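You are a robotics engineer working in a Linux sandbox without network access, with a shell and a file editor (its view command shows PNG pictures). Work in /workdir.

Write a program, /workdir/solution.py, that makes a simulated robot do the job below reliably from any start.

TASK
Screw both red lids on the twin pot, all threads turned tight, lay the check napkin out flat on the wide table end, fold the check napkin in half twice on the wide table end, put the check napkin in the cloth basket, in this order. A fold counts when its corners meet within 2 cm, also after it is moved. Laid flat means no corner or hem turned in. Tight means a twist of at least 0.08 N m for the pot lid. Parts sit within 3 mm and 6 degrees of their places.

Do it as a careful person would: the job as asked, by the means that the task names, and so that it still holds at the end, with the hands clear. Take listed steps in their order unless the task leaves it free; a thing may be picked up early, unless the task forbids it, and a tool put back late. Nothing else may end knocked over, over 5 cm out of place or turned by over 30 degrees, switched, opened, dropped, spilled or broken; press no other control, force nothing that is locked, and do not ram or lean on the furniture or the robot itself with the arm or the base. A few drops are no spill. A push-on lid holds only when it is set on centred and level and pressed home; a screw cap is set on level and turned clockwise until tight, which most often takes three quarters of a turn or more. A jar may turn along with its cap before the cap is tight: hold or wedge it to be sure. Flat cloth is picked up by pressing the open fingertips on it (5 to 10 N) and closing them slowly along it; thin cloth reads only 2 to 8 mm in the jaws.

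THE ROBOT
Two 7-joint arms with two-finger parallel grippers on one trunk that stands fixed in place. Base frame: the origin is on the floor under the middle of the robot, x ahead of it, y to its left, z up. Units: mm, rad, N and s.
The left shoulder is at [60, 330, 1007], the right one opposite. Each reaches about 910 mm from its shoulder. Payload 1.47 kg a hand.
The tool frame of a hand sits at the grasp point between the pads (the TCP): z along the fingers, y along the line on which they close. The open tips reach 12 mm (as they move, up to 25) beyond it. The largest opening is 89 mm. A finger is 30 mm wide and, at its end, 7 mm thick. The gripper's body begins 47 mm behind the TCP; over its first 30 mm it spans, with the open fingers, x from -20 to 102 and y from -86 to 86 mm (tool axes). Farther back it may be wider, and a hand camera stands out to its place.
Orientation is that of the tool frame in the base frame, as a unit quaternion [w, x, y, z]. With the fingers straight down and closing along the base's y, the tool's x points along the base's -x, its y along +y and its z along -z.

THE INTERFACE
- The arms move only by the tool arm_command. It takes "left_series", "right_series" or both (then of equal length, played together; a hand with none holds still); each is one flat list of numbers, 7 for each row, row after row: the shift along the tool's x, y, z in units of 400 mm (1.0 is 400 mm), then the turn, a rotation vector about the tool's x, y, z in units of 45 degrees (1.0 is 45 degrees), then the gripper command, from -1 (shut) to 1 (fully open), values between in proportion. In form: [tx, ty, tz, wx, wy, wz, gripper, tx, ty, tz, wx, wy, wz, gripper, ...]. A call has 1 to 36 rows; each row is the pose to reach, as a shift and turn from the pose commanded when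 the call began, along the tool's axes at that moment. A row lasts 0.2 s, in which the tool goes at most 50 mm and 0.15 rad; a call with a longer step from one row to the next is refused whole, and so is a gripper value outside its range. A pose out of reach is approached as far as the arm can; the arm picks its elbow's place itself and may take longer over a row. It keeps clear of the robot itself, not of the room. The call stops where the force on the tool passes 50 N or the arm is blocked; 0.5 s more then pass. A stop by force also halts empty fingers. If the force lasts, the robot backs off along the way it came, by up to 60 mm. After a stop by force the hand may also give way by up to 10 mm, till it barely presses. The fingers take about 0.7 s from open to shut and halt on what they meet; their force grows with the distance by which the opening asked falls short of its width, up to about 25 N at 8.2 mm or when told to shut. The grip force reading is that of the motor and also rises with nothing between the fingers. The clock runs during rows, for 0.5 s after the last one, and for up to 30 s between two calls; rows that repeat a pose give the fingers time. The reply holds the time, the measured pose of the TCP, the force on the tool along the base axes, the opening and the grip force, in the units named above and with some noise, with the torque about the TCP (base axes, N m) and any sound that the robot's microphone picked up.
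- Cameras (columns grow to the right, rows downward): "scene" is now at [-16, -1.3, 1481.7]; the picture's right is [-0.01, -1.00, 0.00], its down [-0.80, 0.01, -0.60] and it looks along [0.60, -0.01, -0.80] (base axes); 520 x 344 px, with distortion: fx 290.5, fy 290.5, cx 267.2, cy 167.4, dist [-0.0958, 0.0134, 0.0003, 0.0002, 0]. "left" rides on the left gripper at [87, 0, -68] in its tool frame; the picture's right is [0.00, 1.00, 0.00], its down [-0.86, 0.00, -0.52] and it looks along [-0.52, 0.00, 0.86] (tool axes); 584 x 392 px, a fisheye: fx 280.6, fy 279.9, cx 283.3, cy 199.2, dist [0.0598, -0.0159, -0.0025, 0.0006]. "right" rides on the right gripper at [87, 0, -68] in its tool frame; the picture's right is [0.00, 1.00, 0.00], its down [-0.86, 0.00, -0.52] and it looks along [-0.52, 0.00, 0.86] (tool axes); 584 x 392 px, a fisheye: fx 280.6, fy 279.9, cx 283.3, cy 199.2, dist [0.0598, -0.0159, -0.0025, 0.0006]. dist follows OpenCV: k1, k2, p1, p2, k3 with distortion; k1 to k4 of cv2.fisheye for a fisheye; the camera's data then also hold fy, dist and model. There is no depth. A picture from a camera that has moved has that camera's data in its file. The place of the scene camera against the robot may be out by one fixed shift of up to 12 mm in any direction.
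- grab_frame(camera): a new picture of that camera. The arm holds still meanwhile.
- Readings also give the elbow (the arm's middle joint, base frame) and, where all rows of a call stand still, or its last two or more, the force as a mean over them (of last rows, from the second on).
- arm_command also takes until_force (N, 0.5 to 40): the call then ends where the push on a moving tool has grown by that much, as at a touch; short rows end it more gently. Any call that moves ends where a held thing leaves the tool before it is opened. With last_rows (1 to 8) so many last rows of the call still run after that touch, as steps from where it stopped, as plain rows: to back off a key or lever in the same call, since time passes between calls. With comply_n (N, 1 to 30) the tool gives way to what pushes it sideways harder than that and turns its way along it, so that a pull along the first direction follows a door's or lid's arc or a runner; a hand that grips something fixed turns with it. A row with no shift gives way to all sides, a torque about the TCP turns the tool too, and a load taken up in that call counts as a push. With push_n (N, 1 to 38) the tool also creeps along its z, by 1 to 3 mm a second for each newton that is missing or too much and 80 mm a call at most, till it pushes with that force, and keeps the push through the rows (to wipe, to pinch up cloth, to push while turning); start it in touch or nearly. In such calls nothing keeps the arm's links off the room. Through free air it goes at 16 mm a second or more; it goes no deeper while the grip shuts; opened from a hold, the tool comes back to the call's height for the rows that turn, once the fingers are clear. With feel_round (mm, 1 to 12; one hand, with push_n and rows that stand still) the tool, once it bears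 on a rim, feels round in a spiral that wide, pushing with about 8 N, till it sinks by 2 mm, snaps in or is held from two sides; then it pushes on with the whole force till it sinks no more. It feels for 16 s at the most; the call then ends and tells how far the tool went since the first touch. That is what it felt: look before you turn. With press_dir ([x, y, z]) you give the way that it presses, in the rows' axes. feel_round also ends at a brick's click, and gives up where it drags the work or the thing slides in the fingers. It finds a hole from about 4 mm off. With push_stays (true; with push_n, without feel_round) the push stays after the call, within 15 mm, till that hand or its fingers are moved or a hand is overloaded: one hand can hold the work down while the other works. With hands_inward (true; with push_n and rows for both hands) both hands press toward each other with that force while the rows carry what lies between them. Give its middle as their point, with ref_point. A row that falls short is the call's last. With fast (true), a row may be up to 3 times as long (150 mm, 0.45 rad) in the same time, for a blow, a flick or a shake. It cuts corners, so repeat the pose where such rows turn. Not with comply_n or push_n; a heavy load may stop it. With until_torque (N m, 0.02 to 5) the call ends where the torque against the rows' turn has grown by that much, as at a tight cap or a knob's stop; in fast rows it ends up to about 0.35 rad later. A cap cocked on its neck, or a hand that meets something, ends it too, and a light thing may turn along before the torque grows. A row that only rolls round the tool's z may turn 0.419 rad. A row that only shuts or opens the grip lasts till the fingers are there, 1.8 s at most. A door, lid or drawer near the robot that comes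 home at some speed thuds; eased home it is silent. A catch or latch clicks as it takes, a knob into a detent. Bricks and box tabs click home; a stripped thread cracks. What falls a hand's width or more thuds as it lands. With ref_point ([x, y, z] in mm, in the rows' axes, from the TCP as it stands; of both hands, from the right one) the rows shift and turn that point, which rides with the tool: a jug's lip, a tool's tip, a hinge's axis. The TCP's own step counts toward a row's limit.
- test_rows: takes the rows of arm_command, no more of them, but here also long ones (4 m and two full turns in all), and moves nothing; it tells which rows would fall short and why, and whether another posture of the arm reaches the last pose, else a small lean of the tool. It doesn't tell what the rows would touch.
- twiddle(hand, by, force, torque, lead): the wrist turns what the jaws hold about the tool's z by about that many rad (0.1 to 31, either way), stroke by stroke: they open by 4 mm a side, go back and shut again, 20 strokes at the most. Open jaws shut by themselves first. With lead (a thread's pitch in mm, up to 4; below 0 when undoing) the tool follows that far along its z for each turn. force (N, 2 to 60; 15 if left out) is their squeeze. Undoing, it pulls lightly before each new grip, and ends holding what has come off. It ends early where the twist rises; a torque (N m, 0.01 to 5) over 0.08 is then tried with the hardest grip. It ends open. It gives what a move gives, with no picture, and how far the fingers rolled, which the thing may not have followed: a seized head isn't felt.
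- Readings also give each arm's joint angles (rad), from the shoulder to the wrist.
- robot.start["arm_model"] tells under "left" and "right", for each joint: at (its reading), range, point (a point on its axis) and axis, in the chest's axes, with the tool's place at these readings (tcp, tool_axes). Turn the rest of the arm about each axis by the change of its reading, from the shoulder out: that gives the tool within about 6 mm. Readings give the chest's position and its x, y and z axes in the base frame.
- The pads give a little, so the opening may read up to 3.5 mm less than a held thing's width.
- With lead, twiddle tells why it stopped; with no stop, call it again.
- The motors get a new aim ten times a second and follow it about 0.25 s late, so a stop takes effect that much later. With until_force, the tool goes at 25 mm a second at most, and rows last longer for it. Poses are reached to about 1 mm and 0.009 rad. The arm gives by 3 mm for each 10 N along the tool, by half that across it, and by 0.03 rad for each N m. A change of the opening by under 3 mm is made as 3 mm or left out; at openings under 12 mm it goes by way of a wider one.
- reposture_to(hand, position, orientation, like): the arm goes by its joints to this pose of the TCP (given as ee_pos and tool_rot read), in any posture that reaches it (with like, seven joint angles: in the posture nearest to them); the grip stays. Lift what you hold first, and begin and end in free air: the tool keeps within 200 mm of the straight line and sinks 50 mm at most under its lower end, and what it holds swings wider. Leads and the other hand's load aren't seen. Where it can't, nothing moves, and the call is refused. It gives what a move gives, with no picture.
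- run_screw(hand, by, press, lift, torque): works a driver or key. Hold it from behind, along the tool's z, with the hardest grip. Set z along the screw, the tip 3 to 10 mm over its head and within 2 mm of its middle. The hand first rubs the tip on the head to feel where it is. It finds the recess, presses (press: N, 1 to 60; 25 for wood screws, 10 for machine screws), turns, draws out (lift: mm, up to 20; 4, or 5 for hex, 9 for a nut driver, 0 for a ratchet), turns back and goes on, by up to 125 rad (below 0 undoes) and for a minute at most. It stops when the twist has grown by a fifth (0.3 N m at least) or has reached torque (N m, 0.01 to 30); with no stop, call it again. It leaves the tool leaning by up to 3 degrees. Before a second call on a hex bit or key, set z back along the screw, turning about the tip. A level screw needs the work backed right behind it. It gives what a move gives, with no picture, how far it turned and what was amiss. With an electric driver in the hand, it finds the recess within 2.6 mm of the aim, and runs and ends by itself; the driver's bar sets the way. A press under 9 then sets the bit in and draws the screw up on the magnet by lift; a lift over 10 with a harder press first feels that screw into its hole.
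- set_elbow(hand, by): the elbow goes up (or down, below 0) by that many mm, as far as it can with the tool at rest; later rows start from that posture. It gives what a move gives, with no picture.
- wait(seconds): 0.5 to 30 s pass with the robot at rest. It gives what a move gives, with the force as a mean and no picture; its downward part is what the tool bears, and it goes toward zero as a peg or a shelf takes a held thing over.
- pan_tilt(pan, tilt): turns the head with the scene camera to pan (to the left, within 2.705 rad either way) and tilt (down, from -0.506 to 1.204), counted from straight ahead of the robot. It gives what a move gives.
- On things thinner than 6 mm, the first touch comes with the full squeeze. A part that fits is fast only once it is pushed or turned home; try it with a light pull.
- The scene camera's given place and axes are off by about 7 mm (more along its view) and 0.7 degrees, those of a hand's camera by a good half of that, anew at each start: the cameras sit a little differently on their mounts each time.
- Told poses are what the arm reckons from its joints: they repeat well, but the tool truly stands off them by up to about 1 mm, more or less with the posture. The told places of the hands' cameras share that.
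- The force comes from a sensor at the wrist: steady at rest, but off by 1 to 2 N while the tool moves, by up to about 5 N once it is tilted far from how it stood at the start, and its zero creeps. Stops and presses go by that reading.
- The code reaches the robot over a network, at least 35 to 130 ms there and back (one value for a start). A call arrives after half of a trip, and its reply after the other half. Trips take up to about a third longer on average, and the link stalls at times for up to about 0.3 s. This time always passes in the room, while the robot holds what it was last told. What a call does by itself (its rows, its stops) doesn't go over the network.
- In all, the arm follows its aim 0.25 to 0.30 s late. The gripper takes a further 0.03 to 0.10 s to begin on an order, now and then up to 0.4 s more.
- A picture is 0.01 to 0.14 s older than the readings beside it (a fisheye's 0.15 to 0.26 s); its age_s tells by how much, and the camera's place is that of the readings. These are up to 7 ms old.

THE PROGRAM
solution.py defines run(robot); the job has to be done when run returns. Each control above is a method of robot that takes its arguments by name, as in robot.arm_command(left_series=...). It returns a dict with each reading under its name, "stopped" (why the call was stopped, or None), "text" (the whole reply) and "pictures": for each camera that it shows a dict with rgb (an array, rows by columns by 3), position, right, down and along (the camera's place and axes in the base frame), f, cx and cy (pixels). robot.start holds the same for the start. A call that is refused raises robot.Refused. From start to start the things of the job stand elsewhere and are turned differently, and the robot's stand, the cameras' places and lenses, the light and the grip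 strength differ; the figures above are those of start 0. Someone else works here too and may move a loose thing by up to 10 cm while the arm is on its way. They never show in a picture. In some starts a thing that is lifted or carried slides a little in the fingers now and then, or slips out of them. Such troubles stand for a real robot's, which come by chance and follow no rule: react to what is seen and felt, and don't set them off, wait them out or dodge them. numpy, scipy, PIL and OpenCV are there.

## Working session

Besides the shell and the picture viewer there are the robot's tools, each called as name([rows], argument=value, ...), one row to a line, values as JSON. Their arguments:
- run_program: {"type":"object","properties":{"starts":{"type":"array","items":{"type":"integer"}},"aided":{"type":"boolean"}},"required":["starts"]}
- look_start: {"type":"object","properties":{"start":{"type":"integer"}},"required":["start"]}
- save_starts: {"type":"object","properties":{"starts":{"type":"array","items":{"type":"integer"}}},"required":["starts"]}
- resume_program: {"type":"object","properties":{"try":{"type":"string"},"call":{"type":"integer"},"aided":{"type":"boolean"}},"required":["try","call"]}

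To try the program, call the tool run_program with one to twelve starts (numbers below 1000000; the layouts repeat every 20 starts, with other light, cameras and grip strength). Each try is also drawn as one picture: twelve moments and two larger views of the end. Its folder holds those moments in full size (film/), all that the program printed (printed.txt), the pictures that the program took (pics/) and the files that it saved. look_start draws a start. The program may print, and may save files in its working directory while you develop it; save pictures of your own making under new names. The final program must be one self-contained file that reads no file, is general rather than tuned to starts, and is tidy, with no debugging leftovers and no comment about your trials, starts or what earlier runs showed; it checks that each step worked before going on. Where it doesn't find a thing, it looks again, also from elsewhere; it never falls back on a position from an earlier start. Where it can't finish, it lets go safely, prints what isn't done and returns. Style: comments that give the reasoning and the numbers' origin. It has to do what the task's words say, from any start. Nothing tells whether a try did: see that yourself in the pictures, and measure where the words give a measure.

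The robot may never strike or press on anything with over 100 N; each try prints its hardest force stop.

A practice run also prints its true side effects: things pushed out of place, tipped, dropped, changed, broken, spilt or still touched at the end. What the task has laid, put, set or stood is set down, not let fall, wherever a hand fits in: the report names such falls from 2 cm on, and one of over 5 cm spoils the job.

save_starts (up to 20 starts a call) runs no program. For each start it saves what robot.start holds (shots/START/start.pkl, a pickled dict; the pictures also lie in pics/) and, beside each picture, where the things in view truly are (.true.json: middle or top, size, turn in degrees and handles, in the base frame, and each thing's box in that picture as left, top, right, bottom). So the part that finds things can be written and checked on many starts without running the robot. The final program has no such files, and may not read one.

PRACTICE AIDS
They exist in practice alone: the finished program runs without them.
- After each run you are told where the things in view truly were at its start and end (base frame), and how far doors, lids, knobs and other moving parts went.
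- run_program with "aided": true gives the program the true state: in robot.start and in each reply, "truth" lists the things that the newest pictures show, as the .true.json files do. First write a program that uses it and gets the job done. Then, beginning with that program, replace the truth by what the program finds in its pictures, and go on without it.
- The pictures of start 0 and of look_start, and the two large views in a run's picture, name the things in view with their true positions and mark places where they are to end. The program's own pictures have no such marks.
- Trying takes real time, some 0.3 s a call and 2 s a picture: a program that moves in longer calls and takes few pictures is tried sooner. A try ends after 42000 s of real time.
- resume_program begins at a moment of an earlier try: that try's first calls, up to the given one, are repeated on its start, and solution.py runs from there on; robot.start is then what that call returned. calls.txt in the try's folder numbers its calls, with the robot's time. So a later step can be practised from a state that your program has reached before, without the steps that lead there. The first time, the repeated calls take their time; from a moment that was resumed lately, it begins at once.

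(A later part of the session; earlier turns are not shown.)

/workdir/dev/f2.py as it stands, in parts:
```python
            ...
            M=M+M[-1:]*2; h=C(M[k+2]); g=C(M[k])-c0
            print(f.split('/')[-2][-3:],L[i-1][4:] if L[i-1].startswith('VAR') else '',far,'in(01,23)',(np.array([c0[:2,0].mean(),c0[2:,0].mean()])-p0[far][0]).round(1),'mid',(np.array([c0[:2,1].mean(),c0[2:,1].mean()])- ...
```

```bash
cd /workdir; for p in 09 100 101 102 103 104 105 106 107; do python3 dev/f2.py $p 2>/dev/null | sed 's/in(01,23)//; s/slide.*gath//' | cut -c1-190; done | awk '{print}' | head -150
```

```text
t80  L  [3.1 4.6] mid [ 0.  -5.5]  [-17, 12, 12, -16] op 4.0/3.6 3.6/3.2 3.6/3.2 hangdx 2 dz 6 err 9.9 ['8.3']
t81  R  [4.1 6.6] mid [-5.3 -1.8]  [-11, 18, 18, -14] op 3.1/1.9 2.9/1.9 2.9/1.9 hangdx 8 dz 9 err napkin: the arm fell short []
t81  R  [3.1 4.1] mid [4.2 0.2]  [-16, 13, 18, -17] op 1.9/2.9 1.9/2.9 1.9/2.4 hangdx 90 dz 23 err 118.4 ['140.5']
t82  L  [3.4 3.9] mid [ 1.7 -2.3]  [-18, 10, 13, -17] op 1.9/4.3 1.9/3.2 1.9/3.2 hangdx 101 dz 21 err 118.0 ['116.7']
t83  L  [2.7 4.2] mid [3.2 0.2]  [-18, 11, 13, -18] op 1.9/3.1 1.9/2.9 1.9/2.9 hangdx 10 dz 8 err 21.2 ['13.4']
t86  L  [1.6 2.6] mid [7.  1.5]  [-21, 10, 13, -20] op 2.0/2.3 2.0/2.3 2.0/2.3 hangdx 51 dz 22 err 64.8 ['44.8']
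t86  L  [4.7 5.2] mid [4.5 1. ]  [-19, 12, 13, -20] op 2.3/5.6 2.3/2.3 2.3/2.3 hangdx 5 dz 6 err 10.3 ['3.7']
t87  L  [6.2 7.2] mid [3.1 0.1]  [-19, 11, 12, -19] op 4.0/3.6 2.9/3.6 2.9/3.6 hangdx 2 dz 2 err 9.7 ['11.5']
t89  L  [3.6 4.6] mid [ 2.6 -0.9]  [-12, 9, 10, -19] op 2.0/3.1 2.0/2.7 2.0/2.7 hangdx 68 dz 22 err 102.8 ['87.8']
t89  L  [0.7 2.7] mid [ 5.4 -0.6]  [-21, 10, 10, -21] op 2.0/4.4 2.0/3.7 2.0/3.7 hangdx 94 dz 21 err 124.3 ['154.1']
t92  L  [0.6 1.1] mid [ 5. -3.]  [-20, 11, 11, -19] op 3.6/3.1 2.9/3.1 2.9/3.1 hangdx 2 dz 8 err 11.7 ['5.3']
t93  L  [4. 5.] mid [-0.7 -0.7]  [-20, 12, 13, -20] op 2.3/4.2 2.3/2.3 2.3/2.3 hangdx 1 dz 2 err 10.4 ['8.1']
t93  L  [6.2 4.2] mid [-0.6 -4.6]  [-16, 20, 18, -13] op 8.0/4.2 1.9/2.3 1.9/2.3 hangdx -68 dz -22 err 94.8 ['99.3']
t96  L  [4.9 4.9] mid [-0.7 -4.7]  [-17, 14, 14, -18] op 4.0/3.6 4.0/3.1 4.0/3.1 hangdx 0 dz 9 err 14.5 ['2.5']
t96  L  [5.8 5.8] mid [ 4.8 -1.2]  [-21, 13, 13, -22] op 2.9/2.9 2.9/2.4 2.9/2.4 hangdx 3 dz 7 err 14.3 ['3.6']
t99  L  [ 3.7 -1.3] mid [ 0.7 -8.3]  [-18, 15, 14, -16] op 3.4/3.4 2.7/3.0 2.7/3.0 hangdx -6 dz 0 err 20.5 ['8.1']
120 V2 L  [ 7.2 -0.8] mid [-0.4 -3.4]  [-21, 10, 10, -20] op 4.9/4.6 1.9/2.3 1.9/2.3 hangdx -47 dz -21 err 98.7 ['55.2']
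120 V1 L  [20.7 18.7] mid [0.9 2.9]  [7, -15, -16, 9] op 6.1/1.9 1.5/1.9 1.5/1.9 hangdx 58 dz 31 err 120.3 ['48.7']
121 V2 R  [8.  9.5] mid [-0.1 -1.1]  [-13, 18, 17, -11] op 4.4/5.1 4.1/2.0 4.1/2.0 hangdx 3 dz 4 err 9.9 ['1.3']
121 V1 R  [22.6 21.6] mid [ 3.1 -2.4]  [-16, 15, 16, -16] op 3.7/3.1 3.7/1.7 3.7/1.7 hangdx -1 dz 8 err 12.4 ['5.7']
122 V1 L  [17.6 18.1] mid [ 1.1 -4.9]  [-20, 10, 11, -19] op 3.5/3.3 3.5/3.3 3.5/3.3 hangdx 5 dz 9 err 18.0 ['11.2']
122 V2 L  [ 5.3 -9.2] mid [-0.7 -7.2]  [-26, 11, 11, -22] op 3.5/1.5 2.0/1.5 2.0/1.5 hangdx -109 dz -26 err 167.3 ['71.6']
123 V2 L  [8.2 8.7] mid [-4.5 -3.5]  [-20, 12, 11, -20] op 3.2/3.5 2.9/3.5 2.9/3.5 hangdx 4 dz 4 err 8.7 ['6.7']
123 V1 L  [22.  21.5] mid [-1.2 -0.7]  [-16, 15, 15, -16] op 3.5/3.5 3.2/3.2 3.2/3.2 hangdx 1 dz 3 err 12.4 ['11.1']
126 V2 L  [5.8 4.8] mid [ 2.6 -6.4]  [-16, 14, 14, -16] op 2.8/5.6 2.4/2.4 2.4/2.4 hangdx 44 dz 26 err 66.1 ['48.9']
126 V1 L  [19.4 18.9] mid [ 2.6 -6.4]  [-21, 9, 16, -20] op 3.6/4.1 2.0/4.1 2.0/4.1 hangdx 10 dz 11 err 35.2 ['21.0']
127 V2 L  [8.  7.5] mid [1.4 0.4]  [-23, 10, 10, -23] op 2.0/2.4 2.0/2.4 2.0/2.4 hangdx 53 dz 28 err 89.5 ['47.5']
127 V1 L  [21.9 21.9] mid [ 3.9 -0.6]  [-20, 11, 17, -20] op 3.6/5.6 2.0/2.4 2.0/2.4 hangdx 10 dz 2 err 36.1 ['45.4']
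129 V2 L  [8.1 7.6] mid [ 4.4 -2.1]  [-16, 13, 13, -15] op 4.0/3.6 4.0/2.9 4.0/2.9 hangdx 0 dz 6 err 13.3 ['6.7']
129 V1 L  [22.  22.5] mid [6.4 0.4]  [-16, 15, 15, -17] op 3.6/4.7 2.2/1.4 2.2/1.4 hangdx 136 dz 32 err 191.1 ['61.2']
132 V1 L  [20.7 20.7] mid [1.9 1.4]  [-18, 11, 11, -19] op 4.9/2.7 4.6/2.3 4.6/2.3 hangdx 6 dz 5 err 16.7 ['18.5']
132 V2 L  [ 9.2 10.2] mid [ 0.3 -0.7]  [-20, 11, 12, -20] op 4.9/2.7 2.3/2.3 2.3/2.3 hangdx 2 dz 3 err 10.5 ['6.7']
135 V1 L  [20.3 21.3] mid [ 1.9 -0.6]  [-18, 13, 14, -18] op 4.3/4.0 4.0/3.6 4.0/3.6 hangdx 5 dz 4 err 11.8 ['13.5']
135 V2 L  [11.7 -2.3] mid [ 2. -4.]  [-18, 11, 14, -18] op 5.2/4.3 2.9/3.2 2.9/3.2 hangdx -9 dz -5 err 22.4 ['16.2']
136 V2 L  [8.9 8.9] mid [ 2.8 -0.2]  [-16, 11, 13, -17] op 5.0/4.0 4.3/4.0 4.3/4.0 hangdx 3 dz 6 err 13.2 ['1.9']
136 V1 L  [20.6 22.1] mid [ 0.5 -0.5]  [-18, 13, 13, -18] op 3.6/4.0 3.6/3.6 3.6/3.6 hangdx 7 dz 6 err 8.6 ['3.6']
139 V2 L  [6.9 5.9] mid [ 2.3 -3.2]  [-18, 14, 14, -18] op 3.2/4.4 2.7/3.6 2.7/3.6 hangdx -2 dz 4 err 14.0 ['1.6']
139 V1 L  [19.8 19.3] mid [-2.8 -1.3]  [10, -21, -22, 11] op 4.1/4.1 2.4/2.4 2.4/2.4 hangdx -5 dz -2 err 21.8 ['10.1']
140 W40 L  [13.2 11.7] mid [-1.3 -5.3]  [-22, 12, 12, -23] op 5.2/4.8 2.2/1.9 2.2/1.9 hangdx -5 dz 6 err 13.7 ['8.8']
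140 W46 L  [10.6  9.6] mid [ 4.9 -1.1]  [-25, 16, 22, -26] op 3.3/3.7 3.0/3.3 3.0/3.3 hangdx -7 dz 8 err 23.9 ['16.9']
141 W46 R  [ 8.6 10.1] mid [ 0.8 -2.2]  [-18, 23, 31, -17] op 6.8/4.8 3.2/2.4 3.2/2.4 hangdx 15 dz 14 err 39.7 ['22.7']
141 W40 R  [12.2 12.7] mid [ 0.2 -4.3]  [-13, 22, 22, -13] op 5.2/2.8 2.0/2.8 2.0/2.8 hangdx 1 dz 10 err 50.9 ['12.6']
142 W40 L  [11.7  9.2] mid [ -1.3 -10.3]  [-18, 12, 14, -16] op 1.6/4.0 1.6/2.9 1.6/2.9 hangdx 86 dz 25 err 121.0 ['81.7']
142 W46 L  [10.8 10.8] mid [ 4.7 -3.8]  [-25, 14, 19, -25] op 4.0/2.4 4.0/2.4 4.0/2.4 hangdx 0 dz 8 err 24.8 ['31.9']
143 W46 L  [10.7 11.7] mid [ 0.3 -0.2]  [-27, 20, 21, -28] op 6.5/2.4 6.5/2.4 6.5/2.4 hangdx 2 dz 4 err 15.3 ['27.6']
143 W40 L  [11.3 10.8] mid [5.2 0.2]  [-23, 13, 15, -23] op 1.6/1.9 1.6/1.9 1.6/1.9 hangdx 30 dz 13 err 71.4 ['49.8']
144 W40 L  [11.5 11. ] mid [ 2.3 -5.2]  [-21, 13, 14, -22] op 6.4/6.4 2.8/2.0 2.8/2.0 hangdx 2 dz 8 err 39.2 ['44.5']
144 W46 L  [10.3  9.8] mid [ 6.3 -2.2]  [-23, 17, 18, -25] op 2.8/3.2 2.8/2.0 2.8/2.0 hangdx 2 dz 11 err 19.5 ['7.6']
145 W46 L  [10.7  9.2] mid [ 0.6 -4.9]  [-32, 24, 24, -32] op 4.3/3.1 3.6/3.1 3.6/3.1 hangdx 1 dz 9 err 23.6 ['15.2']
145 W40 L  [9.6 8.6] mid [ 4.2 -5.8]  [-18, 16, 17, -19] op 3.1/3.1 1.9/3.1 1.9/3.1 hangdx 11 dz 14 err 25.0 ['22.3']
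146 W46 L  [10.6  7.1] mid [ 3.7 -4.8]  [-25, 15, 16, -24] op 6.0/6.5 2.3/1.6 2.3/1.6 hangdx -4 dz 6 err 22.8 ['16.1']
146 W40 L  [9.3 4.8] mid [ 5.  -2.5]  [-24, 16, 17, -26] op 3.6/4.7 2.9/2.3 2.9/2.3 hangdx -6 dz 8 err 23.6 ['11.1']
148 W40 L  [9.3 9.8] mid [ 7.6 -0.4]  [-25, 15, 16, -24] op 4.8/3.2 2.4/1.6 2.4/1.6 hangdx 1 dz 5 err 14.6 ['13.4']
148 W46 L  [9.2 7.7] mid [ 5.9 -0.1]  [-26, 19, 19, -26] op 7.2/5.6 2.8/2.8 2.8/2.8 hangdx 9 dz 16 err 25.4 ['18.7']
151 W46 L  [7.5 2.5] mid [-0.9 -7.4]  [-22, 18, 19, -21] op 7.4/2.3 3.1/2.0 3.1/2.0 hangdx -6 dz 19 err 55.2 ['46.5']
153 W46 L  [9.8 9.3] mid [ 3.4 -4.6]  [-27, 15, 18, -27] op 3.1/3.5 3.1/2.7 3.1/2.7 hangdx 2 dz 12 err 56.7 ['71.9']
153 W40 L  [ 6.9 11.4] mid [-1.7  8.3]  [14, -23, -24, 13] op 2.7/3.1 2.0/2.7 2.0/2.7 hangdx -72 dz -21 err 103.0 ['68.6']
154 W40 L  [9.2 7.2] mid [ 1.5 -3.5]  [-18, 13, 14, -18] op 4.4/3.2 4.4/2.8 4.4/2.8 hangdx 3 dz 12 err 25.8 ['5.8']
157 W40 L  [12. 11.] mid [ 1.9 -4.1]  [-26, 15, 15, -27] op 4.7/3.6 4.0/3.2 4.0/3.2 hangdx 1 dz 10 err 16.4 ['5.6']
157 W46 L  [8.7 5.7] mid [-1.9  2.1]  [16, -32, -32, 14] op 5.0/2.9 3.6/2.9 2.5/2.9 hangdx -17 dz -12 err 55.3 ['48.4']
160  L  [9.6 9.1] mid [ 1.  -4.5]  [-18, 11, 12, -19] op 5.2/4.8 2.4/2.4 2.4/2.4 hangdx 1 dz 7 err 10.0 ['4.0']
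161  R  [ 7.9 -0.6] mid [ 2.4 -2.6]  [-14, 16, 18, -14] op 4.0/5.2 2.4/2.0 2.4/2.0 hangdx -4 dz 8 err 50.1 ['8.3']
163  L  [8.5 9. ] mid [-0.4 -0.4]  [-16, 14, 14, -17] op 4.8/4.1 2.4/4.1 2.4/4.1 hangdx 0 dz 4 err 9.9 ['4.4']
164  L  [8.6 8.6] mid [ 3.6 -1.4]  [-15, 14, 14, -16] op 3.2/3.2 2.7/2.7 2.7/2.7 hangdx 0 dz 6 err 10.6 ['3.4']
165  L  [1.5 3. ] mid [ 5.5 -4. ]  [-18, 13, 13, -18] op 3.1/3.9 2.9/3.1 2.9/3.6 hangdx -4 dz 1 err 37.9 ['4.0']
166  L  [2.7 1.2] mid [0.  1.5]  [-16, 11, 12, -16] op 3.2/5.2 2.0/2.5 2.0/2.5 hangdx -1 dz -4 err napkin: the far hand holds the upp []
167  L  [10.3 10.8] mid [ 1.4 -1.6]  [-18, 12, 11, -18] op 3.5/3.5 3.5/3.2 3.5/3.2 hangdx 1 dz 5 err 47.8 ['0.8']
168  L  [5.4 0.4] mid [-2.7  5.8]  [10, -16, -18, 11] op 4.5/2.8 3.9/2.8 3.9/2.8 hangdx 2 dz 9 err 28.5 ['4.9']
169  L  [9.2 7.7] mid [ 2.4 -4.1]  [-16, 13, 14, -16] op 4.0/4.0 2.0/4.0 2.0/4.0 hangdx -1 dz 5 err napkin: the far hand holds the upp []
169  L  [10.1  9.6] mid [ 1.  -3.5]  [-19, 9, 9, -19] op 4.8/4.0 2.5/3.5 2.5/3.5 hangdx 5 dz 3 err 9.5 ['7.7']
170  L  [5.8 6.3] mid [-1.1 -5.6]  [-19, 12, 12, -20] op 3.2/2.8 3.2/2.4 3.2/2.4 hangdx 0 dz 7 err 15.9 ['6.7']
171  L  [8.7 6.2] mid [-0.3 -6.3]  [-19, 9, 10, -19] op 3.3/3.6 2.7/3.6 2.4/3.6 hangdx 14 dz 16 err 30.0 ['25.0']
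171  L  [4.6 6.1] mid [-0.7 -0.7]  [-18, 13, 13, -18] op 2.4/3.9 2.4/3.9 2.4/3.9 hangdx 4 dz 2 err 9.1 ['1.2']
166  L  [9.7 7.7] mid [0.6 0.1]  [-20, 9, 9, -20] op 6.0/4.5 3.5/4.0 3.5/4.0 hangdx -4 dz -1 err 8.1 ['1.4']
172  L  [7.1 6.1] mid [ 4.2 -2.8]  [-16, 13, 13, -15] op 4.8/3.2 4.8/3.2 4.8/2.8 hangdx 4 dz 9 err 18.8 ['7.2']
173  L  [9.4 0.4] mid [-1.1 -6.6]  [-26, 10, 9, -22] op 3.2/4.3 2.7/3.5 2.7/3.5 hangdx -6 dz 1 err 17.3 ['4.1']
174  L  [7.9 9.4] mid [-0.6 -0.6]  [-18, 13, 13, -18] op 3.2/3.2 3.2/2.8 3.2/2.8 hangdx 0 dz 4 err 7.6 ['9.4']
175  L  [9.4 9.4] mid [ 2. -3.]  [-19, 15, 16, -19] op 3.6/2.4 2.4/2.4 1.9/2.4 hangdx 63 dz 29 err 113.4 ['47.1']
176  L  [9.4 8.4] mid [0.3 0.3]  [-17, 14, 14, -17] op 3.6/3.2 3.6/2.8 3.6/2.8 hangdx 0 dz -3 err 15.8 ['2.6']
177  L  [8.8 6.8] mid [-1.5 -6.5]  [-18, 11, 12, -18] op 4.3/5.6 2.3/2.3 2.3/2.3 hangdx 0 dz 7 err 15.5 ['3.8']
178  L  [8.9 8.9] mid [-3.5 -1.5]  [-20, 9, 9, -20] op 4.7/3.9 2.1/2.1 2.1/2.1 hangdx 0 dz 4 err napkin: the far hand holds the upp []
179  L  [8.5 9.5] mid [-0.2 -6.2]  [-20, 12, 13, -20] op 5.1/4.5 4.8/3.6 4.8/3.6 hangdx 3 dz 8 err 15.1 ['10.5']
180  L  [5.4 8.9] mid [2. 1.]  [-18, 12, 13, -19] op 4.1/4.4 4.1/2.2 4.1/2.2 hangdx 4 dz 3 err 7.2 ['7.1']
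181  R  [7.3 9.8] mid [-2.7 -1.7]  [-11, 17, 18, -11] op 5.2/3.6 4.8/2.7 4.8/2.7 hangdx 2 dz 5 err 9.5 ['2.8']
182  L  [8.6 7.1] mid [-1.6 -5.6]  [-19, 13, 13, -18] op 3.3/4.3 2.6/4.0 2.6/4.0 hangdx 0 dz 7 err 14.5 ['7.9']
183  L  [7.7 5.7] mid [-0.6 -0.1]  [-16, 13, 13, -16] op 4.8/3.6 2.0/3.2 2.0/3.2 hangdx -2 dz -5 err napkin: the far hand holds the upp []
```

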